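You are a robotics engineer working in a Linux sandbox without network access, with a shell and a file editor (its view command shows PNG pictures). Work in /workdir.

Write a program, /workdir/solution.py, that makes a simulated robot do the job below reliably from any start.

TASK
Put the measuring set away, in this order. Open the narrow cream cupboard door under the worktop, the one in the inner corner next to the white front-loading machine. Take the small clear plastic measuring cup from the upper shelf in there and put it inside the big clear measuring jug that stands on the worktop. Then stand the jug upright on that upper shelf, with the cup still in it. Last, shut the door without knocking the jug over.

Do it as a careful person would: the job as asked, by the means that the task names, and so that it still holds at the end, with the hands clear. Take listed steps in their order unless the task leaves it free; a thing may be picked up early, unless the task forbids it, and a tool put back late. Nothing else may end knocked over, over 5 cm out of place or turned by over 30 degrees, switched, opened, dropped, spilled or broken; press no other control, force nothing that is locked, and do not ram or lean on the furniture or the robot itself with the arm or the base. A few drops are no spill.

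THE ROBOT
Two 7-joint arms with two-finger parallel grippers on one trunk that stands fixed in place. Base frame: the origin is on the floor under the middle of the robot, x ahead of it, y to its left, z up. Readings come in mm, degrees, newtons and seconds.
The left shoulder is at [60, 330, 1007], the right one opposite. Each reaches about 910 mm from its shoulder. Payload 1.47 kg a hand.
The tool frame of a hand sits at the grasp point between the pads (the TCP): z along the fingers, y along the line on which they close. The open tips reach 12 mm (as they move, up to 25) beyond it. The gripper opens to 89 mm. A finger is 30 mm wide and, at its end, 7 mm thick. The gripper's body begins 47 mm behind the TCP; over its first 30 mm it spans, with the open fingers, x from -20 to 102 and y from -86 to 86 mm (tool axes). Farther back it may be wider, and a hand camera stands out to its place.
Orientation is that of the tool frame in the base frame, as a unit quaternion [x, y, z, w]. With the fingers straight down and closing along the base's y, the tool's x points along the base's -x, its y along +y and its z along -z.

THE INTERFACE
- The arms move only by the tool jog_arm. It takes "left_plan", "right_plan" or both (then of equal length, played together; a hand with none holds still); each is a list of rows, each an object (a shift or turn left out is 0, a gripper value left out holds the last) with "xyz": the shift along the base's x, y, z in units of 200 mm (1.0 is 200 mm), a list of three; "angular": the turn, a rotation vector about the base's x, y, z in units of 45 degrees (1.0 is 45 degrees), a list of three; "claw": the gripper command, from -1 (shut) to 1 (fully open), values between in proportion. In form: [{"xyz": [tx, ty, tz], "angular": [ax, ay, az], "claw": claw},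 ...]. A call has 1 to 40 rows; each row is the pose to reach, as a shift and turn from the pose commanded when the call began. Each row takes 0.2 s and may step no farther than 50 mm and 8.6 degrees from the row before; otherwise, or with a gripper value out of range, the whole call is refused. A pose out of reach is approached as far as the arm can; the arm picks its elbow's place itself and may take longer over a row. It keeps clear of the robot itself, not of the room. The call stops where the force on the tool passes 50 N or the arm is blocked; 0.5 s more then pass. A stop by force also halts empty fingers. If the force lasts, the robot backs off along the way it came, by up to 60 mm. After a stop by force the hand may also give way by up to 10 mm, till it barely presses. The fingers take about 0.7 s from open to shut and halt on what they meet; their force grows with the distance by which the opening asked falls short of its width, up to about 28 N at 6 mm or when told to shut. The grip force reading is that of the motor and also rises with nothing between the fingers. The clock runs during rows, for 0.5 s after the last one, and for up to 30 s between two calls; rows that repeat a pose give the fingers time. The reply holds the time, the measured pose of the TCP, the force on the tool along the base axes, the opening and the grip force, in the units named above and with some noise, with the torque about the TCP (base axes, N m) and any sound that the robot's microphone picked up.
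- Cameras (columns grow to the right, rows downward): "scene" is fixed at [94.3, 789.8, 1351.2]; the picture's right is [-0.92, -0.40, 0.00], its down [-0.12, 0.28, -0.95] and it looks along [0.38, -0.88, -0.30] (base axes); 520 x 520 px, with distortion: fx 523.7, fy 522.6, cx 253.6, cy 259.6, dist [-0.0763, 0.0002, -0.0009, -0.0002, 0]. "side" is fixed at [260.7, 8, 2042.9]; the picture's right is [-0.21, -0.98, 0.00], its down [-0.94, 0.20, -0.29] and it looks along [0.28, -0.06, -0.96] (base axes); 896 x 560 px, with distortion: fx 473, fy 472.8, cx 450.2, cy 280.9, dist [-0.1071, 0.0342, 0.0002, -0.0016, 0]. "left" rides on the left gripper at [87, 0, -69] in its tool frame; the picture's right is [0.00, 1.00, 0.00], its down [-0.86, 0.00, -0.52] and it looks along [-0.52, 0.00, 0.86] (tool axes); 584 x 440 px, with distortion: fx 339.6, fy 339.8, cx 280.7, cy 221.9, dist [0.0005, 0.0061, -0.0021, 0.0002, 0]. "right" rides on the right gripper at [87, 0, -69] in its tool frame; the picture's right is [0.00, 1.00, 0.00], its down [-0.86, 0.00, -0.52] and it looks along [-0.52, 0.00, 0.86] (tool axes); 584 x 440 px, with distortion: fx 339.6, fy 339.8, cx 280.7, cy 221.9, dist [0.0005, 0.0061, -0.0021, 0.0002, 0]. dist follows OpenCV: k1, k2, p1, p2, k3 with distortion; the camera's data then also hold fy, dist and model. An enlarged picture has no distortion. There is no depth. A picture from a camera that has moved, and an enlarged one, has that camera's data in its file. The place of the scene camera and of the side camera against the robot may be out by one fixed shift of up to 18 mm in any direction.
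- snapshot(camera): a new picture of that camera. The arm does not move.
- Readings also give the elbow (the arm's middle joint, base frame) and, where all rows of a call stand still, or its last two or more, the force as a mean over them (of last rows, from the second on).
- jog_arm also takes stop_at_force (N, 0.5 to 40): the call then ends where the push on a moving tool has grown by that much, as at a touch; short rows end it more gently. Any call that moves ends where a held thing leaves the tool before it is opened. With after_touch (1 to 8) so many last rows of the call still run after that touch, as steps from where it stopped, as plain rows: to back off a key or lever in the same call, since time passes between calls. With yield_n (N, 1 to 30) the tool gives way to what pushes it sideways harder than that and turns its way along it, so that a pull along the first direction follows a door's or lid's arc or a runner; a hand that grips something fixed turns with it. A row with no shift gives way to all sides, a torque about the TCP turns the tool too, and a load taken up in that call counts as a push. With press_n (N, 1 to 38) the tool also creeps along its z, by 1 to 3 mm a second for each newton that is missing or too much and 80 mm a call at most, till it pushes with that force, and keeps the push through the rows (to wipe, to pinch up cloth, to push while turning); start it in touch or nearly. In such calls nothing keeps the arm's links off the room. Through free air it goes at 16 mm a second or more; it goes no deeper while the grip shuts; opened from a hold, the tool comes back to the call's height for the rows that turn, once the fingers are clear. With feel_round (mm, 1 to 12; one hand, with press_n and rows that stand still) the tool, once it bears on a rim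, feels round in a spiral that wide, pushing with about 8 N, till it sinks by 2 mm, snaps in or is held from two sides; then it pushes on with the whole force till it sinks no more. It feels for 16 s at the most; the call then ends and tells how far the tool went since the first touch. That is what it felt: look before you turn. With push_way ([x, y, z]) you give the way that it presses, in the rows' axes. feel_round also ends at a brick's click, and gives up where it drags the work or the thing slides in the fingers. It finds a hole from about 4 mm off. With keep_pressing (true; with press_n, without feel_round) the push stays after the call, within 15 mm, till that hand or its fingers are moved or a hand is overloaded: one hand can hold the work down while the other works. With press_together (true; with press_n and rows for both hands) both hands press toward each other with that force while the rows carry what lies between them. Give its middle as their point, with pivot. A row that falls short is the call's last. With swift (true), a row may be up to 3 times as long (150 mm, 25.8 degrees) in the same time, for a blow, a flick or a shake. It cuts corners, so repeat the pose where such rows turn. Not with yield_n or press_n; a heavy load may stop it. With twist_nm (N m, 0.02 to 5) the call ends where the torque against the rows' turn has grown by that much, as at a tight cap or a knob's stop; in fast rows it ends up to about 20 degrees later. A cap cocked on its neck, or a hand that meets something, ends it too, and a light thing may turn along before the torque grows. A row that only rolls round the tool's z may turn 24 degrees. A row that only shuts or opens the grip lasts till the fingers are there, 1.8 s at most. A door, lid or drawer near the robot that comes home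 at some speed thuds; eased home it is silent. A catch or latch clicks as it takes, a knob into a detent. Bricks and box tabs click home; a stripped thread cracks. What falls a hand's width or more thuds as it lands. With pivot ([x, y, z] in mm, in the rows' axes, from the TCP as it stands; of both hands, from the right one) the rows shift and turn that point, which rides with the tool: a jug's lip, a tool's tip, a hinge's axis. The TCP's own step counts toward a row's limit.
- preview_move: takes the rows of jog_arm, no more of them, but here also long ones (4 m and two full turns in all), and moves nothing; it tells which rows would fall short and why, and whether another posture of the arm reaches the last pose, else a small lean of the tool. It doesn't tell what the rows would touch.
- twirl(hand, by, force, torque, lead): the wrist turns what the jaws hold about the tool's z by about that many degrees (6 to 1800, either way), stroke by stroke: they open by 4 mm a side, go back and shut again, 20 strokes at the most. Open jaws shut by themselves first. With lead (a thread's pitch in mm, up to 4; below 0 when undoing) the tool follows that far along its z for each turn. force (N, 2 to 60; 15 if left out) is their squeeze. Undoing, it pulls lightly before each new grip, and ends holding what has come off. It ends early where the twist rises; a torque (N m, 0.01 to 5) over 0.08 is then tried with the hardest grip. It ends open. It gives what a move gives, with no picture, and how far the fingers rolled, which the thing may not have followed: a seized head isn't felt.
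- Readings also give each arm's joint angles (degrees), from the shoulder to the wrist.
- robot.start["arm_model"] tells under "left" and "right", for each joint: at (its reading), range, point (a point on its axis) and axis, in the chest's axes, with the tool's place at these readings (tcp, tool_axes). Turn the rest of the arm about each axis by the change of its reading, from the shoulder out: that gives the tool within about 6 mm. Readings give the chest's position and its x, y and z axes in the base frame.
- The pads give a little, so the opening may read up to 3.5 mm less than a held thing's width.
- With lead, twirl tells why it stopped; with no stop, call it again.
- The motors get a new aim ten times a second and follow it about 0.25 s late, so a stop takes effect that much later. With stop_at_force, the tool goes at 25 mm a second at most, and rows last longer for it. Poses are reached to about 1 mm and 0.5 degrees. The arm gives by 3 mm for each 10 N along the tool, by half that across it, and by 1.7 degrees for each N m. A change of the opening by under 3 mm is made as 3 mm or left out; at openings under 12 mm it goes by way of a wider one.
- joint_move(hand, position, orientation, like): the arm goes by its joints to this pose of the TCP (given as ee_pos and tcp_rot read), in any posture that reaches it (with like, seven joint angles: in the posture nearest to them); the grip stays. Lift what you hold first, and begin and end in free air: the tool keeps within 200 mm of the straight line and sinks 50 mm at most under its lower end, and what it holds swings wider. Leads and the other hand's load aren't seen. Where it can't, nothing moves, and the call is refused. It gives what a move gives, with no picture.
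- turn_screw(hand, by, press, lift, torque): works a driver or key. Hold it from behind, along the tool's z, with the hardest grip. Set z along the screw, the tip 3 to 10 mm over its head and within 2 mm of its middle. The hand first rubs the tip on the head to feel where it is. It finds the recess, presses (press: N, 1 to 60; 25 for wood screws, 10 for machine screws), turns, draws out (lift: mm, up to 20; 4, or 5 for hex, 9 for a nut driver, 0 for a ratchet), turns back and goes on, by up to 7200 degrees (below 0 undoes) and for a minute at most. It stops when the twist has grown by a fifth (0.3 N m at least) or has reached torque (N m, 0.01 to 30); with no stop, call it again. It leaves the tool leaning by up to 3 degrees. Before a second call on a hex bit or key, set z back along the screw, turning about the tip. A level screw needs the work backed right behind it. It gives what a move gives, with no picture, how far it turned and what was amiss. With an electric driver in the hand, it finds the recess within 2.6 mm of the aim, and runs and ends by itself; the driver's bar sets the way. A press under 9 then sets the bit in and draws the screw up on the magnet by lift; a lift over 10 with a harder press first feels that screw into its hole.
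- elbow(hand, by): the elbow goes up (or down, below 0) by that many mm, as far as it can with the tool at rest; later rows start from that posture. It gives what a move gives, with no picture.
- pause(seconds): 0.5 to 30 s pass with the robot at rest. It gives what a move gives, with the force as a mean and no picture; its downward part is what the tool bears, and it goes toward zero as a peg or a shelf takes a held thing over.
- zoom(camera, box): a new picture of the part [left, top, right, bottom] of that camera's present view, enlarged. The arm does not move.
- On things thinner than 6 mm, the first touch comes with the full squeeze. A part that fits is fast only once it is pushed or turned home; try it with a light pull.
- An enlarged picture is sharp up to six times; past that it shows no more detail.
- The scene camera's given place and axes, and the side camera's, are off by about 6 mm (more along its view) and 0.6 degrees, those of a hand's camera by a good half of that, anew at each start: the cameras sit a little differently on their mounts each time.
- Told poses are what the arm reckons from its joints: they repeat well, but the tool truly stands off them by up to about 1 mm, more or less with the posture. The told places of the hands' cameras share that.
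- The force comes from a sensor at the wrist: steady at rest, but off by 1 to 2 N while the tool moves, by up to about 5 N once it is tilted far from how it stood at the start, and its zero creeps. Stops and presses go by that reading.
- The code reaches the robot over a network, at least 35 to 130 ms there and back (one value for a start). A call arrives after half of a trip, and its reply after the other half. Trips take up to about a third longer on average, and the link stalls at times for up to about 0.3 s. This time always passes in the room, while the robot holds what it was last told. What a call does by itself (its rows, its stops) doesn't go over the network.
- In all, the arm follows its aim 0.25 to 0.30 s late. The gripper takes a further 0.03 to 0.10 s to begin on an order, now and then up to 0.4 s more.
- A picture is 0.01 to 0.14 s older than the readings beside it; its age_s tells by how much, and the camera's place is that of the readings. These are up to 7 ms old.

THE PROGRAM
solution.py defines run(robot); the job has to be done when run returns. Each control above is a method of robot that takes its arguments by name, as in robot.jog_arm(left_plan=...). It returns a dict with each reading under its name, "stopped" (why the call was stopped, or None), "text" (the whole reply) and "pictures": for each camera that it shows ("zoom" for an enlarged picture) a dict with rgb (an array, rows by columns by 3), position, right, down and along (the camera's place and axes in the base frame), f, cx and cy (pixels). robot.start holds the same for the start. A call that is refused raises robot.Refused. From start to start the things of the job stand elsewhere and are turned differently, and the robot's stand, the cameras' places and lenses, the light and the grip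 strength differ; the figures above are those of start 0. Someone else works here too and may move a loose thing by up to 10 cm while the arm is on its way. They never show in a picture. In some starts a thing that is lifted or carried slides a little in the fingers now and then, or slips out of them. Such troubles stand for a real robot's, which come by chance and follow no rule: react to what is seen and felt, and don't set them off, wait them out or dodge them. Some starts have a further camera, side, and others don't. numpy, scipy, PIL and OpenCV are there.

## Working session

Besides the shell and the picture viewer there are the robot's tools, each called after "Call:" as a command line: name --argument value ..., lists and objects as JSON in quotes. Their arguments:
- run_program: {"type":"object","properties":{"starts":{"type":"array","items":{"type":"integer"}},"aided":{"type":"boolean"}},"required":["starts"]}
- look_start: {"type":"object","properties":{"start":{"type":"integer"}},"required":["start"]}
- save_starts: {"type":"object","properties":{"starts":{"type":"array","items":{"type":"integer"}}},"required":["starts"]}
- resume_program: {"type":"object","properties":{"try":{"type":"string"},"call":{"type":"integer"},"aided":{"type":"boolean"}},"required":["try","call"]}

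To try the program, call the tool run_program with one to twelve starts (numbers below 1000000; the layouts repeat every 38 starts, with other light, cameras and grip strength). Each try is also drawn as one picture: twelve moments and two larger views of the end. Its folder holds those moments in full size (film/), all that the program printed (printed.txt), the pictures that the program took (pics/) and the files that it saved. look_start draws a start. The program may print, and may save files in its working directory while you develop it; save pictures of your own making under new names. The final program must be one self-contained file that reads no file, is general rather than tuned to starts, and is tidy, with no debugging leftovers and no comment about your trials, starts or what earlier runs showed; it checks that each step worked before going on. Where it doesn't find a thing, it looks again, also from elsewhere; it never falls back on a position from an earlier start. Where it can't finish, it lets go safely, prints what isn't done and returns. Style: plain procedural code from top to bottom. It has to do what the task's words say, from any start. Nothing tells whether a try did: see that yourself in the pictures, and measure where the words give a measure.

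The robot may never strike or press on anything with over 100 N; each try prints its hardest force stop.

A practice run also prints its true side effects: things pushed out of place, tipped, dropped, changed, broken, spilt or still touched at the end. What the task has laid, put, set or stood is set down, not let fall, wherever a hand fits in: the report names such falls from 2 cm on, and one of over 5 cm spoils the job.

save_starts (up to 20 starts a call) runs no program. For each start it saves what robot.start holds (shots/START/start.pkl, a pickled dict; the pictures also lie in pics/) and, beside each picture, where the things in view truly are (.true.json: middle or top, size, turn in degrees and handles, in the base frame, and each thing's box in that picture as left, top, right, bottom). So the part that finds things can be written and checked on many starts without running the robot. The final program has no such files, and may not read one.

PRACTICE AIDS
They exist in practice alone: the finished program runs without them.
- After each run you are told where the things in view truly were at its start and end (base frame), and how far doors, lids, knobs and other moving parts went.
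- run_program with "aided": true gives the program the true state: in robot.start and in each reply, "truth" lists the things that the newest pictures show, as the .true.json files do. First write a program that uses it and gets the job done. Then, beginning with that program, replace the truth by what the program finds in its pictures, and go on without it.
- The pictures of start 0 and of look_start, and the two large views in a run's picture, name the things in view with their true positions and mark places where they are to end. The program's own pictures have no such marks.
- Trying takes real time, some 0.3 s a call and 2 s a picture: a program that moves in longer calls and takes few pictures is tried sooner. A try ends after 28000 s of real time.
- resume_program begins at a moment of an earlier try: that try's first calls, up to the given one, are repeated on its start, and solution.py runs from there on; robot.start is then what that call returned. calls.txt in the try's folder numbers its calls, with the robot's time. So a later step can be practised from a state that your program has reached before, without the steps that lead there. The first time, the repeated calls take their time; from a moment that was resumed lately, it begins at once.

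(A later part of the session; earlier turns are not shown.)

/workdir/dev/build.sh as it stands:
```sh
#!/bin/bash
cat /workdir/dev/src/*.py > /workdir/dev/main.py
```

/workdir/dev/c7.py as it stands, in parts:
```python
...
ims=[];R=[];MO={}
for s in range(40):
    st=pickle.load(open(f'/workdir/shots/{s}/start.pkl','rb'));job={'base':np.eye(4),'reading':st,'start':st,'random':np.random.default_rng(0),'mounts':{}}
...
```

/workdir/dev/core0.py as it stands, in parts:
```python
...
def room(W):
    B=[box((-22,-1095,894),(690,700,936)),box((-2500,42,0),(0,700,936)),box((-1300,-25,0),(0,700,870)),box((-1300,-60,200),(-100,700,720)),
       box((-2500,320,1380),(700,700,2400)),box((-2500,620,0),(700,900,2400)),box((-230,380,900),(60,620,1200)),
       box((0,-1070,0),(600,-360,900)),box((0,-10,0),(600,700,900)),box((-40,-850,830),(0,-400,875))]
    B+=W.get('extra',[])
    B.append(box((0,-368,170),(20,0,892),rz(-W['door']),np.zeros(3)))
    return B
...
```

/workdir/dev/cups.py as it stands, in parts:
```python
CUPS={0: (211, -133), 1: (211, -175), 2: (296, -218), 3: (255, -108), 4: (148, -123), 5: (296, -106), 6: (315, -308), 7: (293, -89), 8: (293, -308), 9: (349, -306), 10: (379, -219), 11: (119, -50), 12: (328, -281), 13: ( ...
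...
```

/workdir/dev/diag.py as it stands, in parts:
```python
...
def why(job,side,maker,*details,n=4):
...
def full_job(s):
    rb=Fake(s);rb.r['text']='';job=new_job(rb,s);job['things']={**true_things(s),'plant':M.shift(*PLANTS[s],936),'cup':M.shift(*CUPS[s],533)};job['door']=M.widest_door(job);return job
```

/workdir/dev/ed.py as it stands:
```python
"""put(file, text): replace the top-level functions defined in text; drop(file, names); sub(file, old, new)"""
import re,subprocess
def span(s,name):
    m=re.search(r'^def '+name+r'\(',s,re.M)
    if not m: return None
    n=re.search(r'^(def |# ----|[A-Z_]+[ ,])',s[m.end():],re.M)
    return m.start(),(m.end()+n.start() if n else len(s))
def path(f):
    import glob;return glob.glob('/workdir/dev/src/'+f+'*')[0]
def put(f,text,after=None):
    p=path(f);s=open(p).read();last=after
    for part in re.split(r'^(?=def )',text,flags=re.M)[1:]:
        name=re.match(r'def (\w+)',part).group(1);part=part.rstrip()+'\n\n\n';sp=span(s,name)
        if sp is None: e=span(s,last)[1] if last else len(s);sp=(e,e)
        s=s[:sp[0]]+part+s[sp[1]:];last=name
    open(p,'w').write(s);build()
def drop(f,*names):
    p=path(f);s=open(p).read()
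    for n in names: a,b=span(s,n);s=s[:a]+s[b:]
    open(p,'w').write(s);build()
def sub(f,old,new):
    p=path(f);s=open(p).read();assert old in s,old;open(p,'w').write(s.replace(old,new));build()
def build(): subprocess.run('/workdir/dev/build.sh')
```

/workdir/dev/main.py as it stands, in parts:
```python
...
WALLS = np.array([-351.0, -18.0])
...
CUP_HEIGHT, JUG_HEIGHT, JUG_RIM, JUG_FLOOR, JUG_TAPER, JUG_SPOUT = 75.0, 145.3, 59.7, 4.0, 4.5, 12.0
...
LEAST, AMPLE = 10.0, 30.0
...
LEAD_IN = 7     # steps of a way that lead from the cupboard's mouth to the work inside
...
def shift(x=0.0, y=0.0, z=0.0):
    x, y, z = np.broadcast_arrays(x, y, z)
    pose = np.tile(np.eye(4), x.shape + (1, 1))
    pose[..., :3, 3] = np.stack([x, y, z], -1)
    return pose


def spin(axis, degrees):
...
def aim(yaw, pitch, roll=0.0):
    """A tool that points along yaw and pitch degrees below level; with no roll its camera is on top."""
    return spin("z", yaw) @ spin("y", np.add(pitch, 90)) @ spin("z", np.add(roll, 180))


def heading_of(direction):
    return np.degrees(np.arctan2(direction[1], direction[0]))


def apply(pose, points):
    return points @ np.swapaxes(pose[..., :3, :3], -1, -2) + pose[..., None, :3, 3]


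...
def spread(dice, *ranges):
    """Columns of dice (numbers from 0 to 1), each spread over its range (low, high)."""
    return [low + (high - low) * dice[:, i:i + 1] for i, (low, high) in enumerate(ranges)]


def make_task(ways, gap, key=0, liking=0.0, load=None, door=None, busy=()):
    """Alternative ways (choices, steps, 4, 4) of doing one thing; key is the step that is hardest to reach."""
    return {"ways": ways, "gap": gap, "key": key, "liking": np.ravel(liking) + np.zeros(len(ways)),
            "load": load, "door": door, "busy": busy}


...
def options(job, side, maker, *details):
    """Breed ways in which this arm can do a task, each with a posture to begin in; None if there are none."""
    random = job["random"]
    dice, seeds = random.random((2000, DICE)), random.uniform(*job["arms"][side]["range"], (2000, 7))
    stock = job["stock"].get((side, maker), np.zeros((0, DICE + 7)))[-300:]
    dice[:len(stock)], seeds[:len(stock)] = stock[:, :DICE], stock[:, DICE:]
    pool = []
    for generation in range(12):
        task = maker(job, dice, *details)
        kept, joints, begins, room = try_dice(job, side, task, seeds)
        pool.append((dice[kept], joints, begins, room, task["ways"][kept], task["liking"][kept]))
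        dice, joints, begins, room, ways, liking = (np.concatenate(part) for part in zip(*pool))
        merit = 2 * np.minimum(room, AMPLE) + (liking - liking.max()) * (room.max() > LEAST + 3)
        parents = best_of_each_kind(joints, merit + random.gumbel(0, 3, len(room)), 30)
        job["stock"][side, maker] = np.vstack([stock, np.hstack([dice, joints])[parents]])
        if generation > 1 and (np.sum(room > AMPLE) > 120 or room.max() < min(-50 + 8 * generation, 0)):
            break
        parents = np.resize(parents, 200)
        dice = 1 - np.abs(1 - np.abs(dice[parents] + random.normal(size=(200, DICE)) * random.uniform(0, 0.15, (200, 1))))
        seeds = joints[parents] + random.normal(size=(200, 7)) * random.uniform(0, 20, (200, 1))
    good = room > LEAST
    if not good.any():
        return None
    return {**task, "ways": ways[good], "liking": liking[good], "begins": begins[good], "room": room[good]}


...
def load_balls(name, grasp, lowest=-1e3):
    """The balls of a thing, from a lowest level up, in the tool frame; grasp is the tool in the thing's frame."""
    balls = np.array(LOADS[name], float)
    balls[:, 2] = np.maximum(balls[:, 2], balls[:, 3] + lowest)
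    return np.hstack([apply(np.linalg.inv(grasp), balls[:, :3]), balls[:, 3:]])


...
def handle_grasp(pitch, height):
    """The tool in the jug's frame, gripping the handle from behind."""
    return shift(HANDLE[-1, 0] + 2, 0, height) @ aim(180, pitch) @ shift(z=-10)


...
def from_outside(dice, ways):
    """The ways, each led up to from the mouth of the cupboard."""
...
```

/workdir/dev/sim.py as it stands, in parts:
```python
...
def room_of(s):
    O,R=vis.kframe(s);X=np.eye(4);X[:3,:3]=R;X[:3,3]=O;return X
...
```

View /workdir/dev/m1.png

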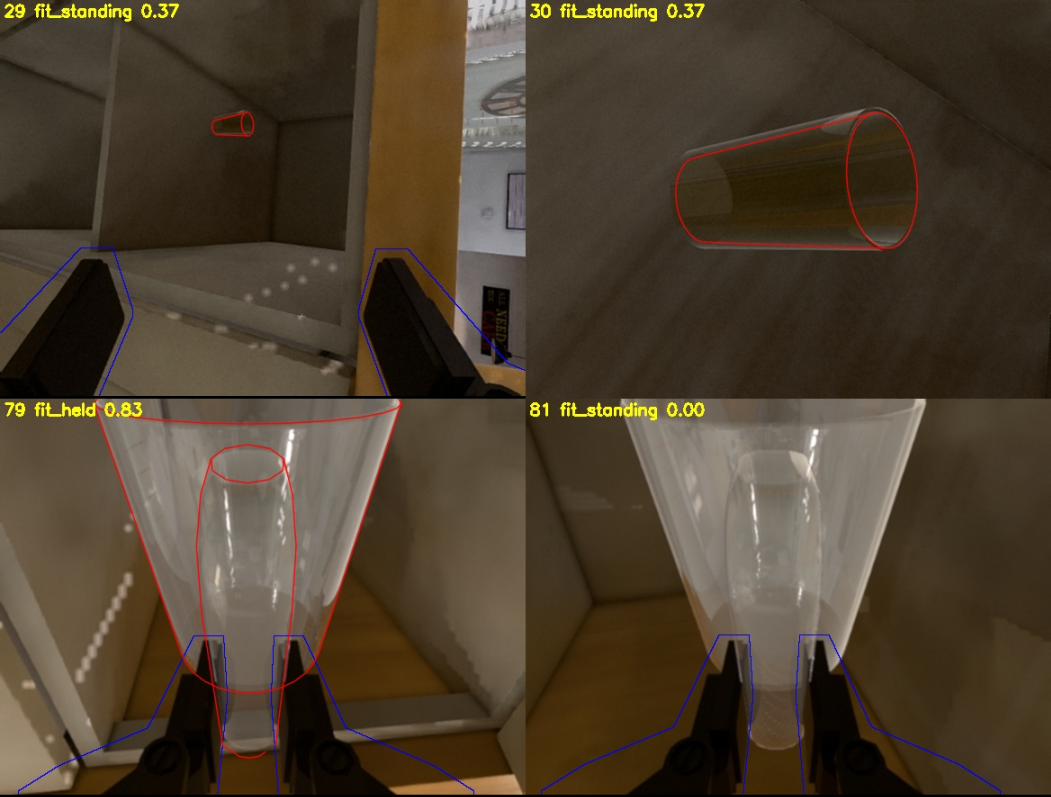

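```bash
cd /workdir/dev; cat t6.py; cat diag.py; sed -n '/^def cover_task/,/^def cup_side/p' src_aided/60_ways.py; python - <<'E'
import sim,numpy as np,main as M,pickle
from cups import CUPS
np.set_printoptions(precision=0,suppress=True)
for s in range(38):
    B=np.linalg.inv(sim.room_of(s))
    print(s,'R',M.apply(B,np.array([[60,-330,1007.]]))[0],'L',M.apply(B,np.array([[60,330,1007.]]))[0],round(M.heading_of(B[:,0])),'cup',CUPS[s])
E
```

```text
from diag import *
import sys,io,contextlib
np.set_printoptions(precision=0,suppress=True,linewidth=200)
pr=M.plan_route
def plan(job,side,task):
    r=pr(job,side,task);print(r and min(route_least(job,side,r)[0]),end=' ')
    if not r: pickle.dump(({k:v for k,v in job.items() if k not in('robot','start','stock')},side,task),open(f'/tmp/prob{s}.pkl','wb'))
    return r
M.plan_route=plan
M.locate=lambda job,side,name:True
M.know=lambda job,name:name in job['things']
M.measure_grasp=lambda job,side:True
M.print=lambda a,b: print(a,' '.join(b).replace('-1000','x') if a!='direct' else np.round(np.max(b)),end=' ')
pk=M.pick
def pick(job,side,name,task):
    job['robot'].width=42 if task and task['gap']==66 else 8;print('|'+side[0].upper()+name,'' if task else 'NOTASK',end='');return pk(job,side,name,task)
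M.pick=pick
for s in [int(a) for a in sys.argv[1:]]:
    job=full_job(s%38);job['random']=np.random.default_rng(s);job['worker']=None;t=time.time();o=io.StringIO()
    with contextlib.redirect_stdout(o): ok=M.nest_cup(job) and M.shelve_jug(job)
    print(s,ok,round(job['robot'].r['clock']),round(time.time()-t),o.getvalue()[:260],flush=True)
from sim import *
import inspect,re
src=inspect.getsource(M.margins).replace('def margins','def parts').replace('least = np.min([','least = np.array([').replace('0.08)], 0)','0.08)])').replace('return least.reshape(postures.shape[:2])','return least.reshape((7,)+postures.shape[:2]),room.reshape(postures.shape[:2]+(-1,))')
exec(src,M.__dict__)
NAMES='room trunk other self1 self2 limit ease'.split()
def why(job,side,maker,*details,n=4):
    L=M.LEAST;M.LEAST=-500
    task=M.options_alone(job,side,maker,*details);M.LEAST=L
    if not task: print('none');return
    other=M.SIDES[side=='left'];P,l=M.parking_postures(job,job['random'].random((200,7)),other)
    job={**job,'reading':{**job['reading'],other+'_joint angles':P[np.argmax(l)]}}
    o=np.argsort(-task['room'])[:n]
    post,e=M.follow(job['arms'][side],task['begins'][o],task['ways'][o])
    p,room=M.parts(job,side,post,e,task['gap'],task['load'],task['door'],task['busy'])
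    for i,k in enumerate(o):
        X=task['ways'][k,task['key']]
        print(side,round(task['room'][k]),' '.join(f'{NAMES[j]}={p[j,i].min():.0f}@{p[j,i].argmin()}' for j in range(7)),'ball',room[i].min(0).argmin(),'p',np.round(X[:3,3]).tolist(),'z',np.round(X[:3,2],2).tolist(),np.round(post[i,task['key']]).astype(int).tolist())
from cups import *
def full_job(s):
    rb=Fake(s);rb.r['text']='';job=new_job(rb,s);job['things']={**true_things(s),'plant':M.shift(*PLANTS[s],936),'cup':M.shift(*CUPS[s],533)};job['door']=M.widest_door(job);return job
def cover_task(job, dice, grasp, goal):
    """Lower the held jug, mouth down, over the cup, draw the cup to the goal in it and lift it off."""
    yaw, last_yaw, high_tilt, low_tilt = spread(dice, (-30, 50), (-30, 55), (-25, 15), (-2, 15))
    cup = job["things"]["cup"][:3, 3]
    part = np.concatenate([np.zeros(3), np.linspace(0, 1, 8), np.ones(3)])
    behind = np.array([-5, 40, 40, 40] + [28] * 7 + [45] * 3)
    height = np.array([92, 90, 50] + [16] * 9 + [52, 92])
    tilt = low_tilt + (high_tilt - low_tilt) * (height - 16) / 76
    mouths = (shift(*(cup + part[:, None] * (goal - cup)).T) @ spin("z", yaw + part * (last_yaw - yaw))
              @ shift(behind, 0, height) @ spin("y", tilt) @ shift(-JUG_RIM))
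    hold = spin("y", 180) @ shift(z=-JUG_HEIGHT) @ grasp
    mouths = from_outside(dice, mouths @ hold) @ np.linalg.inv(hold)
    spare = np.minimum(np.linalg.norm(mouths[..., :2, 3] - mouths[:, LEAD_IN + 2, None, :2, 3], axis=-1) / 6, 20)
    mouths[..., 1, 3] = mouths[..., 1, 3].clip(WALLS[0] + JUG_RIM + spare, WALLS[1] - JUG_RIM - spare)
    return make_task(mouths @ hold, 22, LEAD_IN + 3, -(np.abs(last_yaw - yaw) + np.abs(high_tilt) + np.abs(low_tilt - 8)) / 10,
                     load_balls("jug", grasp) - [0, 0, 0, 16], busy=("cup", "jug"))


def cup_side_task(job, dice, cup):
0 R [-229. -717. 1007.] L [-696. -250. 1007.] 45 cup (211, -133)
1 R [-279. -667. 1007.] L [-746. -200. 1007.] 45 cup (211, -175)
2 R [-429. -817. 1007.] L [-896. -350. 1007.] 45 cup (296, -218)
3 R [-279. -667. 1007.] L [-746. -200. 1007.] 45 cup (255, -108)
4 R [-229. -717. 1007.] L [-696. -250. 1007.] 45 cup (148, -123)
5 R [-229. -717. 1007.] L [-696. -250. 1007.] 45 cup (296, -106)
6 R [-329. -716. 1007.] L [-795. -250. 1007.] 45 cup (315, -308)
7 R [-279. -667. 1007.] L [-746. -200. 1007.] 45 cup (293, -89)
8 R [-229. -717. 1007.] L [-696. -250. 1007.] 45 cup (293, -308)
9 R [-229. -916. 1007.] L [-696. -450. 1007.] 45 cup (349, -306)
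10 R [-229. -717. 1007.] L [-696. -250. 1007.] 45 cup (379, -219)
11 R [-279. -667. 1007.] L [-746. -200. 1007.] 45 cup (119, -50)
12 R [-229. -816. 1007.] L [-696. -349. 1007.] 45 cup (328, -281)
13 R [-545. -855. 1007.] L [-545. -195. 1007.] 0 cup (293, -120)
14 R [-279. -667. 1007.] L [-746. -200. 1007.] 45 cup (340, -244)
15 R [-229. -717. 1007.] L [-696. -250. 1007.] 45 cup (209, -319)
16 R [-229. -717. 1007.] L [-696. -250. 1007.] 45 cup (337, -127)
17 R [-229. -717. 1007.] L [-696. -250. 1007.] 45 cup (222, -315)
18 R [-229. -717. 1007.] L [-696. -250. 1007.] 45 cup (351, -224)
19 R [-279. -817. 1007.] L [-746. -350. 1007.] 45 cup (388, -310)
20 R [-279. -667. 1007.] L [-746. -200. 1007.] 45 cup (200, -194)
21 R [-279. -817. 1007.] L [-746. -350. 1007.] 45 cup (97, -105)
22 R [-379. -666. 1007.] L [-846. -199. 1007.] 45 cup (194, -205)
23 R [-329. -716. 1007.] L [-795. -250. 1007.] 45 cup (308, -306)
24 R [-279. -767. 1007.] L [-745. -300. 1007.] 45 cup (110, -163)
25 R [-279. -667. 1007.] L [-746. -200. 1007.] 45 cup (265, -124)
26 R [-445. -855. 1007.] L [-445. -195. 1007.] 0 cup (163, -87)
27 R [-229. -717. 1007.] L [-696. -250. 1007.] 45 cup (331, -130)
28 R [-229. -816. 1007.] L [-696. -349. 1007.] 45 cup (242, -124)
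29 R [-229. -767. 1007.] L [-696. -300. 1007.] 45 cup (100, -252)
30 R [-279. -767. 1007.] L [-745. -300. 1007.] 45 cup (244, -260)
31 R [-279. -767. 1007.] L [-745. -300. 1007.] 45 cup (291, -166)
32 R [-229. -717. 1007.] L [-696. -250. 1007.] 45 cup (281, -328)
33 R [-229. -816. 1007.] L [-696. -349. 1007.] 45 cup (152, -153)
34 R [-279. -667. 1007.] L [-746. -200. 1007.] 45 cup (139, -171)
35 R [-279. -667. 1007.] L [-746. -200. 1007.] 45 cup (291, -100)
36 R [-279. -766. 1007.] L [-746. -299. 1007.] 45 cup (210, -84)
37 R [-229. -717. 1007.] L [-696. -250. 1007.] 45 cup (166, -278)
```

```bash
cd /workdir/dev; cp -r src src_027; python - <<'E'
from ed import *
put('60','''
def cover_task(job, dice, grasp, goal):
    """Lower the held jug, mouth down, over the cup, draw the cup to the goal in it and lift it off."""
    yaw, last_yaw, high_tilt, low_tilt, short = spread(dice, (-30, 50), (-30, 55), (-20, 25), (-2, 30), (0, 28))
    cup = job["things"]["cup"][:3, 3]
    toward = (goal - cup) / np.linalg.norm(goal - cup)
    part = np.concatenate([np.zeros(2), np.linspace(0, 1, 8), np.ones(3)])
    places = cup + part[:, None] * (goal - cup) + np.array([0] * 3 + [40] * 7 + [22] * 3)[:, None] * toward
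    height = np.array([90, 50] + [16] * 9 + [52, 92])
    tilt = low_tilt + (high_tilt - low_tilt) * (height - 16) / 76
    mouths = (shift(*places.T) @ spin("z", yaw + part * (last_yaw - yaw))
              @ shift(JUG_RIM - short * (part == 0), 0, height) @ spin("y", tilt) @ shift(-JUG_RIM))
    hold = spin("y", 180) @ shift(z=-JUG_HEIGHT) @ grasp
    mouths = from_outside(dice, mouths @ hold) @ np.linalg.inv(hold)
    spare = np.minimum(np.linalg.norm(mouths[..., :2, 3] - mouths[:, LEAD_IN + 1, None, :2, 3], axis=-1) / 6, 20) + 2
    mouths[..., 1, 3] = mouths[..., 1, 3].clip(WALLS[0] + JUG_RIM + spare, WALLS[1] - JUG_RIM - spare)
    off_middle = np.linalg.norm(mouths[:, LEAD_IN + 1, None, :2, 3] - cup[:2], axis=-1)
    liking = -(np.abs(last_yaw - yaw) + np.abs(high_tilt - 5) + np.abs(low_tilt - 8)) / 10 - off_middle ** 2 / 25
    return make_task(mouths @ hold, 22, LEAD_IN + 2, liking, load_balls("jug", grasp) - [0, 0, 0, 16], busy=("cup", "jug"))
''')
E
cat > h1.py <<'E'
from diag import *
import sys
for s in map(int,sys.argv[1:]):
    job=full_job(s);job['sure']={};goal=np.array([140,-200,533.]);job['things'].pop('jug')
    for p,h,roll in [(10,65,0),(-6,55,0),(-6,100,0),(-20,55,0),(-20,100,0),(-35,80,0),(0,60,180),(-15,60,180),(-15,105,180),(-30,60,180),(-30,105,180)]:
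        print(s,(p,h,roll),end=' ');g=M.handle_grasp(p,h)@M.spin('z',roll);why(job,'right',M.cover_task,g,goal,n=0);why(job,'right',M.cover_task,g,goal,n=1)
E
export OMP_NUM_THREADS=1; python h1.py 2 9 > /tmp/a & python h1.py 19 12 > /tmp/b; wait; cat /tmp/a /tmp/b | cut -c1-260
```

```text
2 (10, 65, 0) 19 (10, 65, 0) Traceback (most recent call last):
  File "/workdir/dev/h1.py", line 6, in <module>
    print(s,(p,h,roll),end=' ');g=M.handle_grasp(p,h)@M.spin('z',roll);why(job,'right',M.cover_task,g,goal,n=0);why(job,'right',M.cover_task,g,goal,n=1)
                                                                       ~~~^^^^^^^^^^^^^^^^^^^^^^^^^^^^^^^^^^^^^
  File "/workdir/dev/diag.py", line 14, in why
    p,room=M.parts(job,side,post,e,task['gap'],task['load'],task['door'],task['busy'])
           ~~~~~~~^^^^^^^^^^^^^^^^^^^^^^^^^^^^^^^^^^^^^^^^^^^^^^^^^^^^^^^^^^^^^^^^^^^^
  File "<string>", line 11, in parts
  File "/workdir/dev/main.py", line 274, in body_balls
    centres = np.hstack(parts).reshape(len(joints), 3, -1).transpose(1, 0, 2)
              ~~~~~~~~~~~~~~~~~~~~~~~~^^^^^^^^^^^^^^^^^^^^
ValueError: cannot reshape array of size 0 into shape (0,3,newaxis)
Traceback (most recent call last):
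  File "/workdir/dev/h1.py", line 6, in <module>
    print(s,(p,h,roll),end=' ');g=M.handle_grasp(p,h)@M.spin('z',roll);why(job,'right',M.cover_task,g,goal,n=0);why(job,'right',M.cover_task,g,goal,n=1)
                                                                       ~~~^^^^^^^^^^^^^^^^^^^^^^^^^^^^^^^^^^^^^
  File "/workdir/dev/diag.py", line 14, in why
    p,room=M.parts(job,side,post,e,task['gap'],task['load'],task['door'],task['busy'])
           ~~~~~~~^^^^^^^^^^^^^^^^^^^^^^^^^^^^^^^^^^^^^^^^^^^^^^^^^^^^^^^^^^^^^^^^^^^^
  File "<string>", line 11, in parts
  File "/workdir/dev/main.py", line 274, in body_balls
    centres = np.hstack(parts).reshape(len(joints), 3, -1).transpose(1, 0, 2)
              ~~~~~~~~~~~~~~~~~~~~~~~~^^^^^^^^^^^^^^^^^^^^
ValueError: cannot reshape array of size 0 into shape (0,3,newaxis)
```

```bash
cd /workdir/dev; sed -i 's/why(job,.right.,M.cover_task,g,goal,n=0);//' h1.py; export OMP_NUM_THREADS=1; python h1.py 2 9 > /tmp/a & python h1.py 19 12 > /tmp/b; wait; cat /tmp/a /tmp/b | sed 's/trunk.*self2=[0-9@-]*//' | cut -c1-200
```

```text
2 (10, 65, 0) right -85 room=-85@7  limit=-0@16 ease=-76@10 ball 37 p [201.0, -269.0, 662.0] z [0.88, 0.47, -0.05] [-15, 105, 47, 31, 168, 42, -38]
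2 (-6, 55, 0) right -18 room=-18@9  limit=18@9 ease=5@9 ball 37 p [171.0, -263.0, 639.0] z [0.94, 0.33, -0.09] [15, 108, -52, 27, -86, 30, -25]
2 (-6, 100, 0) right -114 room=-64@9  limit=-114@4 ease=-13@9 ball 37 p [181.0, -266.0, 609.0] z [0.91, 0.38, -0.19] [0, 120, 41, 4, -168, 28, -47]
2 (-20, 55, 0) right -16 room=-16@9  limit=37@9 ease=9@9 ball 29 p [167.0, -254.0, 639.0] z [0.91, 0.25, -0.32] [-8, 102, 42, 32, -150, 44, -60]
2 (-20, 100, 0) right -128 room=-103@8  limit=32@9 ease=-128@10 ball 28 p [201.0, -282.0, 638.0] z [0.68, 0.46, -0.57] [0, 103, -25, 30, -3, -6, -148]
2 (-35, 80, 0) right -82 room=-82@9  limit=42@9 ease=-24@8 ball 28 p [177.0, -270.0, 622.0] z [0.75, 0.33, -0.58] [2, 100, -25, 29, -54, 7, -89]
2 (0, 60, 180) right -43 room=-43@6  limit=-5@7 ease=11@9 ball 36 p [184.0, -265.0, 648.0] z [0.92, 0.38, -0.08] [-9, 102, 32, 34, -169, 48, 142]
2 (-15, 60, 180) right -15 room=-15@9  limit=31@7 ease=4@9 ball 31 p [169.0, -258.0, 633.0] z [0.93, 0.29, -0.23] [-6, 103, 34, 30, -153, 44, 130]
2 (-15, 105, 180) right -98 room=-98@9  limit=18@9 ease=-6@9 ball 28 p [200.0, -276.0, 638.0] z [0.72, 0.44, -0.53] [2, 108, -42, 23, 0, -3, 48]
2 (-30, 60, 180) right -33 room=-33@9  limit=37@9 ease=3@9 ball 28 p [166.0, -253.0, 634.0] z [0.85, 0.23, -0.47] [-7, 102, 38, 28, -131, 37, 108]
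2 (-30, 105, 180) right -89 room=-89@8  limit=39@9 ease=-39@10 ball 28 p [198.0, -284.0, 628.0] z [0.61, 0.42, -0.67] [1, 101, -17, 30, 12, 2, 11]
9 (10, 65, 0) right -54 room=-54@8  limit=-13@17 ease=12@9 ball 19 p [235.0, -302.0, 655.0] z [0.99, 0.14, -0.0] [-161, -102, -170, 32, -123, 71, -43]
9 (-6, 55, 0) right -57 room=-57@9  limit=34@9 ease=22@9 ball 30 p [258.0, -293.0, 683.0] z [0.92, 0.05, -0.38] [-155, -89, 160, 40, -68, 46, -60]
9 (-6, 100, 0) right -51 room=-51@8  limit=-12@19 ease=14@9 ball 19 p [228.0, -299.0, 624.0] z [0.95, 0.1, -0.28] [-163, -99, -168, 34, -109, 61, -51]
9 (-20, 55, 0) right -56 room=-56@9  limit=47@9 ease=19@9 ball 29 p [239.0, -290.0, 671.0] z [0.86, 0.01, -0.51] [-143, -96, 127, 42, -11, 38, -82]
9 (-20, 100, 0) right -63 room=-63@9  limit=44@9 ease=5@9 ball 29 p [257.0, -293.0, 660.0] z [0.72, 0.03, -0.69] [-151, -97, 129, 34, 8, 38, -103]
9 (-35, 80, 0) right -60 room=-60@7  limit=73@9 ease=6@16 ball 30 p [253.0, -295.0, 653.0] z [0.68, 0.05, -0.73] [17, 90, -11, 34, -41, 41, -91]
9 (0, 60, 180) right -62 room=-62@9  limit=44@7 ease=18@7 ball 22 p [272.0, -292.0, 690.0] z [0.93, 0.05, -0.37] [6, 94, 37, 35, -124, 64, 115]
9 (-15, 60, 180) right -62 room=-62@9  limit=-58@2 ease=11@9 ball 27 p [248.0, -293.0, 659.0] z [0.92, 0.04, -0.39] [21, 110, -58, 8, -19, 51, 103]
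9 (-15, 105, 180) right -64 room=-64@8  limit=43@9 ease=9@9 ball 28 p [269.0, -294.0, 665.0] z [0.73, 0.05, -0.69] [-152, -98, 127, 34, 11, 36, 74]
9 (-30, 60, 180) right -51 room=-51@9  limit=33@9 ease=3@9 ball 27 p [230.0, -292.0, 634.0] z [0.88, 0.02, -0.47] [33, 103, -54, 33, -15, 41, 104]
9 (-30, 105, 180) right -64 room=-64@9  limit=42@9 ease=-9@16 ball 30 p [256.0, -295.0, 649.0] z [0.63, 0.05, -0.77] [-157, -94, 146, 32, -4, 39, 73]
19 (10, 65, 0) right -38 room=-38@9  limit=11@7 ease=30@9 ball 30 p [295.0, -285.0, 680.0] z [0.98, -0.06, -0.18] [-148, -103, 117, 47, -33, 36, -55]
19 (-6, 55, 0) right -34 room=-34@9  limit=7@0 ease=32@9 ball 25 p [286.0, -284.0, 663.0] z [0.97, -0.05, -0.24] [-163, -91, 164, 44, -87, 51, -46]
19 (-6, 100, 0) right -30 room=-30@9  limit=-2@7 ease=21@9 ball 30 p [277.0, -281.0, 638.0] z [0.93, -0.08, -0.37] [-147, -109, 108, 43, 1, 34, -75]
19 (-20, 55, 0) right -34 room=-34@9  limit=29@7 ease=-20@10 ball 26 p [286.0, -275.0, 670.0] z [0.86, -0.14, -0.5] [-154, -97, 129, 40, -15, 39, -79]
19 (-20, 100, 0) right -40 room=-40@9  limit=-18@7 ease=12@9 ball 26 p [277.0, -279.0, 627.0] z [0.86, -0.09, -0.51] [-151, -109, 105, 38, 19, 36, -89]
19 (-35, 80, 0) right -44 room=-44@9  limit=32@9 ease=21@9 ball 25 p [267.0, -278.0, 623.0] z [0.8, -0.09, -0.59] [-160, -93, 150, 42, -39, 37, -73]
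19 (0, 60, 180) right -37 room=-37@9  limit=21@7 ease=23@9 ball 25 p [306.0, -283.0, 680.0] z [0.95, -0.08, -0.3] [27, 99, -55, 42, -33, 36, 117]
19 (-15, 60, 180) right -25 room=-25@9  limit=28@9 ease=-10@10 ball 26 p [276.0, -278.0, 650.0] z [0.94, -0.11, -0.34] [-150, -103, 122, 41, -22, 38, 114]
19 (-15, 105, 180) right -38 room=-38@9  limit=-9@7 ease=10@7 ball 26 p [274.0, -280.0, 629.0] z [0.88, -0.09, -0.47] [-150, -105, 117, 42, -1, 33, 100]
19 (-30, 60, 180) right -30 room=-30@9  limit=27@9 ease=27@9 ball 26 p [267.0, -278.0, 634.0] z [0.88, -0.09, -0.47] [-147, -103, 118, 46, -2, 32, 100]
19 (-30, 105, 180) right -53 room=-53@9  limit=35@9 ease=28@9 ball 25 p [272.0, -285.0, 605.0] z [0.83, -0.03, -0.56] [-159, -94, 146, 45, -43, 30, 112]
12 (10, 65, 0) right 27 room=27@9  limit=31@9 ease=30@9 ball 30 p [233.0, -263.0, 673.0] z [0.98, -0.18, -0.13] [46, 104, -61, 50, -24, 53, -56]
12 (-6, 55, 0) right 33 room=33@9  limit=40@9 ease=34@9 ball 30 p [218.0, -261.0, 656.0] z [0.96, -0.17, -0.2] [47, 101, -55, 52, -28, 52, -55]
12 (-6, 100, 0) right 26 room=26@9  limit=30@7 ease=28@9 ball 30 p [225.0, -260.0, 633.0] z [0.92, -0.19, -0.34] [45, 103, -60, 49, -11, 48, -65]
12 (-20, 55, 0) right 34 room=34@9  limit=35@9 ease=36@9 ball 30 p [211.0, -259.0, 637.0] z [0.93, -0.17, -0.31] [49, 102, -60, 53, -13, 47, -63]
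12 (-20, 100, 0) right 25 room=25@9  limit=36@9 ease=26@9 ball 44 p [217.0, -257.0, 616.0] z [0.88, -0.19, -0.45] [43, 102, -56, 48, -8, 46, -69]
12 (-35, 80, 0) right 18 room=18@9  limit=20@7 ease=18@9 ball 27 p [213.0, -251.0, 615.0] z [0.81, -0.21, -0.55] [44, 107, -71, 44, 22, 50, -83]
12 (0, 60, 180) right 29 room=29@9  limit=33@9 ease=30@9 ball 30 p [213.0, -268.0, 640.0] z [0.99, -0.11, -0.04] [43, 103, -45, 46, -50, 61, 137]
12 (-15, 60, 180) right 32 room=32@9  limit=34@7 ease=35@9 ball 30 p [215.0, -260.0, 642.0] z [0.94, -0.17, -0.29] [48, 102, -59, 53, -15, 48, 118]
12 (-15, 105, 180) right 26 room=26@9  limit=32@9 ease=26@9 ball 30 p [212.0, -261.0, 605.0] z [0.93, -0.16, -0.34] [43, 103, -53, 47, -22, 48, 121]
12 (-30, 60, 180) right 22 room=22@9  limit=23@7 ease=35@9 ball 27 p [213.0, -255.0, 634.0] z [0.86, -0.19, -0.47] [50, 106, -70, 53, 16, 46, 99]
12 (-30, 105, 180) right 21 room=21@9  limit=24@7 ease=23@9 ball 26 p [210.0, -257.0, 593.0] z [0.85, -0.17, -0.49] [42, 104, -56, 46, -5, 45, 110]
```

```bash
cd /workdir/dev; cat > h1.py <<'E'
from diag import *
import sys
print(len(M.ARM_BALLS))
for s in map(int,sys.argv[1:]):
    job=full_job(s);job['sure']={};goal=np.array([120,-200,533.]);job['things'].pop('jug')
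    for p,h,b in [(-6,55,0),(-6,55,15),(-6,55,25),(-6,55,35),(-6,55,45),(10,65,25),(10,65,35),(10,65,45),(-6,45,30)]:
        print(s,(p,h,b),end=' ');g=M.shift(94.8,0,h)@M.aim(180-b,p)@M.shift(z=-10);why(job,'right',M.cover_task,g,goal,n=1)
E
export OMP_NUM_THREADS=1; python h1.py 2 9 > /tmp/a & python h1.py 19 12 6 > /tmp/b; wait; cat /tmp/a /tmp/b | sed 's/trunk.*self2=[0-9@-]*//' | cut -c1-200
```

```text
36
2 (-6, 55, 0) right -53 room=-53@5  limit=-15@17 ease=16@9 ball 39 p [184.0, -256.0, 663.0] z [0.92, 0.31, -0.25] [166, -102, -130, 36, -165, 45, -58]
2 (-6, 55, 15) right -70 room=-70@7  limit=2@16 ease=27@9 ball 37 p [170.0, -260.0, 639.0] z [0.84, 0.53, -0.1] [-19, 103, 47, 42, 166, 43, -37]
2 (-6, 55, 25) right -57 room=-49@7  limit=-57@0 ease=10@10 ball 37 p [165.0, -247.0, 636.0] z [0.81, 0.58, -0.08] [-12, 104, 37, 34, 168, 40, -29]
2 (-6, 55, 35) right -77 room=-77@9  limit=-71@0 ease=-69@10 ball 37 p [167.0, -247.0, 635.0] z [0.7, 0.71, -0.08] [-6, 100, 13, 33, 168, 38, -5]
2 (-6, 55, 45) right -120 room=-120@9  limit=-3@7 ease=14@9 ball 37 p [175.0, -253.0, 645.0] z [0.52, 0.84, -0.12] [-167, -108, 120, 35, -166, 42, 50]
2 (10, 65, 25) right -115 room=-115@8  limit=-78@0 ease=-115@10 ball 37 p [190.0, -260.0, 656.0] z [0.72, 0.7, 0.01] [7, 103, -33, 31, -158, 41, 21]
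2 (10, 65, 35) right -144 room=-144@7  limit=-136@0 ease=-14@9 ball 32 p [193.0, -279.0, 647.0] z [0.46, 0.88, 0.07] [9, 107, -49, 41, -168, 62, 46]
2 (10, 65, 45) right -124 room=-124@6  limit=-116@16 ease=-23@8 ball 37 p [193.0, -257.0, 659.0] z [0.48, 0.88, 0.03] [-2, 115, -66, 12, -157, 44, 49]
2 (-6, 45, 30) right -54 room=-54@9  limit=-51@0 ease=2@10 ball 30 p [166.0, -242.0, 647.0] z [0.78, 0.62, -0.09] [-12, 101, 34, 36, 167, 38, -25]
9 (-6, 55, 0) right -53 room=-53@9  limit=-1@7 ease=43@9 ball 19 p [229.0, -302.0, 658.0] z [0.97, 0.13, -0.21] [-164, -88, -169, 50, -115, 64, -44]
9 (-6, 55, 15) right -62 room=-62@14  limit=-17@0 ease=-28@10 ball 18 p [238.0, -285.0, 651.0] z [0.97, 0.19, -0.17] [4, 102, 46, 40, -153, 71, -54]
9 (-6, 55, 25) right -57 room=-57@9  limit=47@9 ease=-46@10 ball 30 p [249.0, -270.0, 678.0] z [0.93, 0.15, -0.32] [-151, -96, 143, 35, -55, 39, -54]
9 (-6, 55, 35) right -65 room=-65@9  limit=39@9 ease=10@9 ball 30 p [244.0, -262.0, 666.0] z [0.94, 0.23, -0.24] [30, 101, -44, 32, -58, 37, -48]
9 (-6, 55, 45) right -73 room=-73@9  limit=28@9 ease=-25@1 ball 30 p [245.0, -255.0, 662.0] z [0.93, 0.31, -0.2] [31, 105, -55, 31, -53, 32, -45]
9 (10, 65, 25) right -64 room=-64@9  limit=26@9 ease=-31@10 ball 30 p [262.0, -276.0, 684.0] z [0.97, 0.17, -0.18] [-149, -103, 127, 30, -47, 40, -47]
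9 (10, 65, 35) right -68 room=-68@9  limit=13@9 ease=6@9 ball 30 p [238.0, -273.0, 656.0] z [0.94, 0.34, 0.02] [-147, -108, 129, 32, -74, 45, -27]
9 (10, 65, 45) right -81 room=-81@9  limit=51@9 ease=16@9 ball 30 p [268.0, -268.0, 684.0] z [0.94, 0.32, -0.11] [26, 97, -32, 36, -90, 40, -22]
9 (-6, 45, 30) right -60 room=-60@9  limit=-25@4 ease=4@9 ball 30 p [260.0, -267.0, 693.0] z [0.92, 0.15, -0.35] [-165, -93, -171, 32, -100, 51, -53]
36
19 (-6, 55, 0) right -39 room=-39@9  limit=-7@16 ease=31@9 ball 30 p [284.0, -286.0, 655.0] z [0.98, -0.03, -0.19] [-165, -92, 168, 44, -95, 55, -43]
19 (-6, 55, 15) right -28 room=-28@9  limit=12@7 ease=14@7 ball 30 p [268.0, -267.0, 652.0] z [0.98, 0.0, -0.18] [-155, -98, 146, 41, -71, 47, -43]
19 (-6, 55, 25) right -31 room=-31@9  limit=46@9 ease=23@9 ball 30 p [284.0, -258.0, 666.0] z [0.97, 0.04, -0.25] [-155, -97, 137, 42, -59, 37, -46]
19 (-6, 55, 35) right -41 room=-41@9  limit=26@9 ease=15@9 ball 30 p [283.0, -250.0, 652.0] z [0.98, 0.13, -0.17] [-155, -103, 129, 37, -60, 35, -41]
19 (-6, 55, 45) right -54 room=-54@9  limit=32@9 ease=-20@10 ball 30 p [272.0, -244.0, 635.0] z [0.96, 0.27, -0.08] [-158, -101, 145, 38, -96, 42, -28]
19 (10, 65, 25) right -47 room=-47@9  limit=20@7 ease=18@9 ball 30 p [290.0, -267.0, 664.0] z [0.99, 0.1, -0.05] [-153, -104, 128, 39, -66, 42, -31]
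19 (10, 65, 35) right -49 room=-49@9  limit=18@9 ease=13@9 ball 30 p [302.0, -260.0, 673.0] z [0.99, 0.12, -0.08] [-154, -106, 118, 37, -53, 36, -32]
19 (10, 65, 45) right -58 room=-58@8  limit=8@7 ease=27@7 ball 30 p [296.0, -261.0, 656.0] z [0.94, 0.35, 0.04] [-155, -104, 132, 43, -99, 41, -4]
19 (-6, 45, 30) right -31 room=-31@9  limit=35@9 ease=12@9 ball 25 p [291.0, -252.0, 673.0] z [0.97, 0.04, -0.23] [-159, -97, 144, 36, -67, 41, -47]
12 (-6, 55, 0) right 28 room=31@9  limit=51@9 ease=28@9 ball 30 p [226.0, -261.0, 657.0] z [0.96, -0.19, -0.21] [40, 97, -43, 48, -42, 56, -52]
12 (-6, 55, 15) right 26 room=26@9  limit=49@7 ease=26@9 ball 30 p [228.0, -245.0, 653.0] z [0.98, -0.1, -0.18] [39, 98, -41, 46, -50, 55, -48]
12 (-6, 55, 25) right 25 room=25@9  limit=45@9 ease=28@9 ball 30 p [226.0, -232.0, 653.0] z [0.98, -0.04, -0.18] [40, 99, -45, 46, -47, 51, -47]
12 (-6, 55, 35) right 9 room=9@9  limit=54@9 ease=41@9 ball 30 p [220.0, -226.0, 643.0] z [0.99, 0.09, -0.12] [40, 96, -38, 51, -69, 50, -36]
12 (-6, 55, 45) right -14 room=-14@9  limit=72@9 ease=56@16 ball 44 p [211.0, -226.0, 635.0] z [0.95, 0.29, -0.08] [38, 90, -29, 63, -98, 50, -20]
12 (10, 65, 25) right 17 room=18@9  limit=36@9 ease=17@9 ball 30 p [239.0, -240.0, 665.0] z [1.0, -0.05, -0.05] [38, 102, -44, 41, -55, 58, -40]
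12 (10, 65, 35) right 5 room=5@11  limit=42@9 ease=30@9 ball 44 p [232.0, -232.0, 654.0] z [1.0, 0.08, 0.03] [35, 100, -31, 44, -80, 61, -29]
12 (10, 65, 45) right -15 room=-15@7  limit=44@9 ease=52@9 ball 30 p [223.0, -229.0, 649.0] z [0.97, 0.25, 0.08] [42, 99, -41, 56, -85, 53, -15]
12 (-6, 45, 30) right 26 room=26@9  limit=48@9 ease=26@16 ball 30 p [221.0, -225.0, 654.0] z [0.99, 0.0, -0.12] [38, 98, -37, 45, -62, 55, -44]
6 (-6, 55, 0) right 37 room=37@9  limit=56@7 ease=41@9 ball 76 p [218.0, -258.0, 653.0] z [0.93, -0.31, -0.18] [-152, -92, 146, 53, -58, 57, -44]
6 (-6, 55, 15) right 39 room=39@9  limit=56@7 ease=57@9 ball 30 p [224.0, -252.0, 653.0] z [0.97, -0.15, -0.18] [-148, -90, 140, 64, -66, 44, -34]
6 (-6, 55, 25) right 33 room=33@9  limit=62@9 ease=59@9 ball 30 p [225.0, -245.0, 652.0] z [0.98, -0.08, -0.17] [-150, -88, 145, 64, -78, 45, -29]
6 (-6, 55, 35) right 11 room=11@9  limit=50@9 ease=58@9 ball 30 p [218.0, -245.0, 644.0] z [0.99, 0.1, -0.12] [-140, -95, 128, 71, -80, 32, -14]
6 (-6, 55, 45) right 0 room=-0@9  limit=28@9 ease=48@9 ball 30 p [214.0, -246.0, 641.0] z [0.96, 0.27, -0.11] [-134, -103, 118, 75, -94, 24, 9]
6 (10, 65, 25) right 30 room=30@9  limit=56@9 ease=60@9 ball 30 p [229.0, -253.0, 661.0] z [1.0, -0.07, -0.03] [-146, -93, 138, 64, -76, 48, -20]
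6 (10, 65, 35) right 12 room=12@11  limit=62@9 ease=68@9 ball 44 p [221.0, -252.0, 656.0] z [1.0, 0.09, 0.02] [-146, -91, 141, 70, -95, 50, -5]
6 (10, 65, 45) right -4 room=-4@9  limit=23@9 ease=62@9 ball 30 p [225.0, -251.0, 653.0] z [0.97, 0.25, 0.06] [-136, -104, 121, 72, -89, 37, 11]
6 (-6, 45, 30) right 28 room=28@9  limit=43@19 ease=57@13 ball 30 p [212.0, -244.0, 656.0] z [0.99, 0.01, -0.13] [-141, -91, 132, 71, -74, 36, -22]
```

```bash
cd /workdir/dev; python - <<'E'
from ed import *
sub('60','(-20, 25), (-2, 30), (0, 28))','(-25, 20), (-5, 25), (0, 38))')
E
cat > h1.py <<'E'
from diag import *
import sys,inspect
exec(inspect.getsource(M.options).replace('or room.max() < min(-50 + 8 * generation, 0)','').replace('range(12)','range(40)').replace('(room.max() > LEAST + 3)','0').replace('random.uniform(0, 0.15, (200, 1))','0.15*random.uniform(0, 1, (200, 1))**2').replace('random.uniform(0, 20, (200, 1))','20*random.uniform(0, 1, (200, 1))**2'),M.__dict__)
for s in map(int,sys.argv[1:]):
    job=full_job(s);job['sure']={};goal=np.array([120,-200,533.]);job['things'].pop('jug')
    for p,h,b in [(10,65,0),(-6,55,0),(-6,90,0),(-6,55,12),(-15,70,0)]:
        print(s,(p,h,b),end=' ');g=M.shift(94.8,0,h)@M.aim(180-b,p)@M.shift(z=-10);why(job,'right',M.cover_task,g,goal,n=1);print('    ',np.round(job['stock']['right',M.cover_task][-30][:9],2))
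E
export OMP_NUM_THREADS=1; python h1.py 2 9 > /tmp/a & python h1.py 19 12 > /tmp/b; wait; cat /tmp/a /tmp/b | sed 's/trunk.*self2=[0-9@-]*//' | cut -c1-200
```

```text
2 (10, 65, 0) right -19 room=-19@9  limit=-3@0 ease=4@9 ball 31 p [177.0, -261.0, 654.0] z [0.94, 0.34, 0.0] [-12, 112, 61, 29, 165, 53, -47]
     [0.64 0.56 0.77 0.57 1.   0.79 0.54 0.55 0.55]
2 (-6, 55, 0) right 7 room=7@9  limit=25@9 ease=7@9 ball 31 p [162.0, -255.0, 646.0] z [0.95, 0.26, -0.14] [18, 106, -52, 30, -75, 30, -35]
     [0.56 0.71 0.62 0.27 0.98 0.91 0.55 0.81 0.82]
2 (-6, 90, 0) right -21 room=-21@9  limit=9@9 ease=-2@9 ball 31 p [173.0, -257.0, 635.0] z [0.91, 0.29, -0.28] [-168, -107, 122, 24, -59, 19, -48]
     [0.6  0.57 0.75 0.51 0.99 0.95 0.51 0.54 0.48]
2 (-6, 55, 12) right 1 room=1@9  limit=22@9 ease=5@9 ball 31 p [156.0, -245.0, 641.0] z [0.92, 0.37, -0.11] [16, 107, -50, 27, -90, 30, -25]
     [0.5  0.74 0.61 0.21 1.   0.93 0.54 0.79 0.82]
2 (-15, 70, 0) right 2 room=2@9  limit=37@9 ease=3@9 ball 31 p [158.0, -256.0, 626.0] z [0.93, 0.25, -0.25] [3, 102, 4, 27, -123, 40, -45]
     [0.57 0.73 0.47 0.16 1.   0.81 0.48 0.8  0.81]
9 (10, 65, 0) right -33 room=-33@9  limit=-15@19 ease=-1@9 ball 30 p [227.0, -298.0, 661.0] z [0.99, 0.1, -0.04] [-160, -102, -169, 30, -119, 71, -46]
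     [0.45 0.76 0.64 0.58 0.99 0.76 0.29 0.7  0.54]
9 (-6, 55, 0) right -17 room=-17@9  limit=20@9 ease=-5@9 ball 29 p [210.0, -295.0, 645.0] z [0.99, 0.05, -0.14] [33, 107, -41, 25, -55, 57, -53]
     [0.42 0.6  0.34 0.21 0.98 0.4  0.11 0.55 0.45]
9 (-6, 90, 0) right -36 room=-36@9  limit=-8@7 ease=3@9 ball 29 p [216.0, -299.0, 623.0] z [0.97, 0.09, -0.21] [-160, -101, -169, 31, -110, 64, -49]
     [0.43 0.73 0.6  0.45 0.99 0.86 0.25 0.69 0.49]
9 (-6, 55, 12) right -22 room=-22@9  limit=23@9 ease=3@9 ball 31 p [208.0, -284.0, 643.0] z [0.98, 0.13, -0.12] [34, 106, -43, 29, -58, 52, -49]
     [0.32 0.61 0.28 0.24 0.98 0.44 0.14 0.46 0.46]
9 (-15, 70, 0) right -21 room=-21@9  limit=9@9 ease=-6@9 ball 44 p [204.0, -297.0, 619.0] z [0.97, 0.07, -0.21] [37, 111, -60, 29, -30, 49, -57]
     [0.41 0.51 0.36 0.2  1.   0.48 0.18 0.5  0.56]
19 (10, 65, 0) right -13 room=-13@9  limit=17@9 ease=-8@10 ball 30 p [284.0, -279.0, 679.0] z [0.97, -0.14, -0.18] [-153, -106, 117, 32, -26, 48, -61]
     [0.28 0.33 0.82 0.82 1.   0.73 0.5  0.02 0.79]
19 (-6, 55, 0) right -3 room=-3@9  limit=33@9 ease=3@9 ball 30 p [263.0, -274.0, 664.0] z [0.95, -0.16, -0.25] [28, 103, -53, 34, -32, 50, -61]
     [0.26 0.38 0.58 0.44 1.   0.25 0.94 0.31 0.99]
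19 (-6, 90, 0) right -10 room=-10@9  limit=9@9 ease=2@9 ball 26 p [264.0, -276.0, 641.0] z [0.93, -0.14, -0.33] [-150, -109, 111, 34, -6, 44, -70]
     [0.27 0.32 0.69 0.59 0.99 0.72 0.57 0.01 0.61]
19 (-6, 55, 12) right -7 room=-7@9  limit=7@9 ease=2@9 ball 30 p [270.0, -263.0, 667.0] z [0.96, -0.11, -0.27] [-149, -110, 104, 35, -3, 43, -69]
     [0.16 0.37 0.57 0.46 1.   0.2  0.94 0.4  0.96]
19 (-15, 70, 0) right -4 room=-4@9  limit=15@7 ease=-0@9 ball 30 p [255.0, -273.0, 641.0] z [0.93, -0.16, -0.34] [30, 108, -67, 34, -7, 46, -71]
     [0.26 0.39 0.57 0.32 0.99 0.31 0.78 0.44 1.  ]
12 (10, 65, 0) right 33 room=33@9  limit=47@9 ease=33@9 ball 30 p [224.0, -262.0, 673.0] z [0.98, -0.17, -0.12] [44, 98, -49, 50, -40, 57, -51]
     [0.25 0.56 0.74 0.73 0.74 0.55 0.26 0.38 0.64]
12 (-6, 55, 0) right 41 room=41@9  limit=55@9 ease=44@9 ball 30 p [202.0, -261.0, 657.0] z [0.97, -0.16, -0.21] [48, 96, -48, 57, -36, 51, -51]
     [0.26 0.54 0.44 0.4  0.76 0.04 0.07 0.09 0.83]
12 (-6, 90, 0) right 37 room=37@9  limit=37@7 ease=37@9 ball 30 p [208.0, -258.0, 641.0] z [0.93, -0.18, -0.33] [49, 101, -59, 54, -12, 47, -64]
     [0.26 0.38 0.66 0.62 0.93 0.68 0.01 0.39 0.52]
12 (-6, 55, 12) right 36 room=36@10  limit=56@9 ease=43@9 ball 44 p [201.0, -246.0, 652.0] z [0.98, -0.08, -0.17] [-137, -93, 143, 54, -56, 55, -43]
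     [0.15 0.51 0.49 0.3  0.64 0.01 0.14 0.09 0.78]
12 (-15, 70, 0) right 37 room=38@9  limit=41@7 ease=37@9 ball 27 p [204.0, -257.0, 638.0] z [0.93, -0.18, -0.32] [47, 98, -52, 53, -24, 49, -59]
     [0.25 0.63 0.41 0.26 0.76 0.06 0.14 0.3  0.8 ]
```

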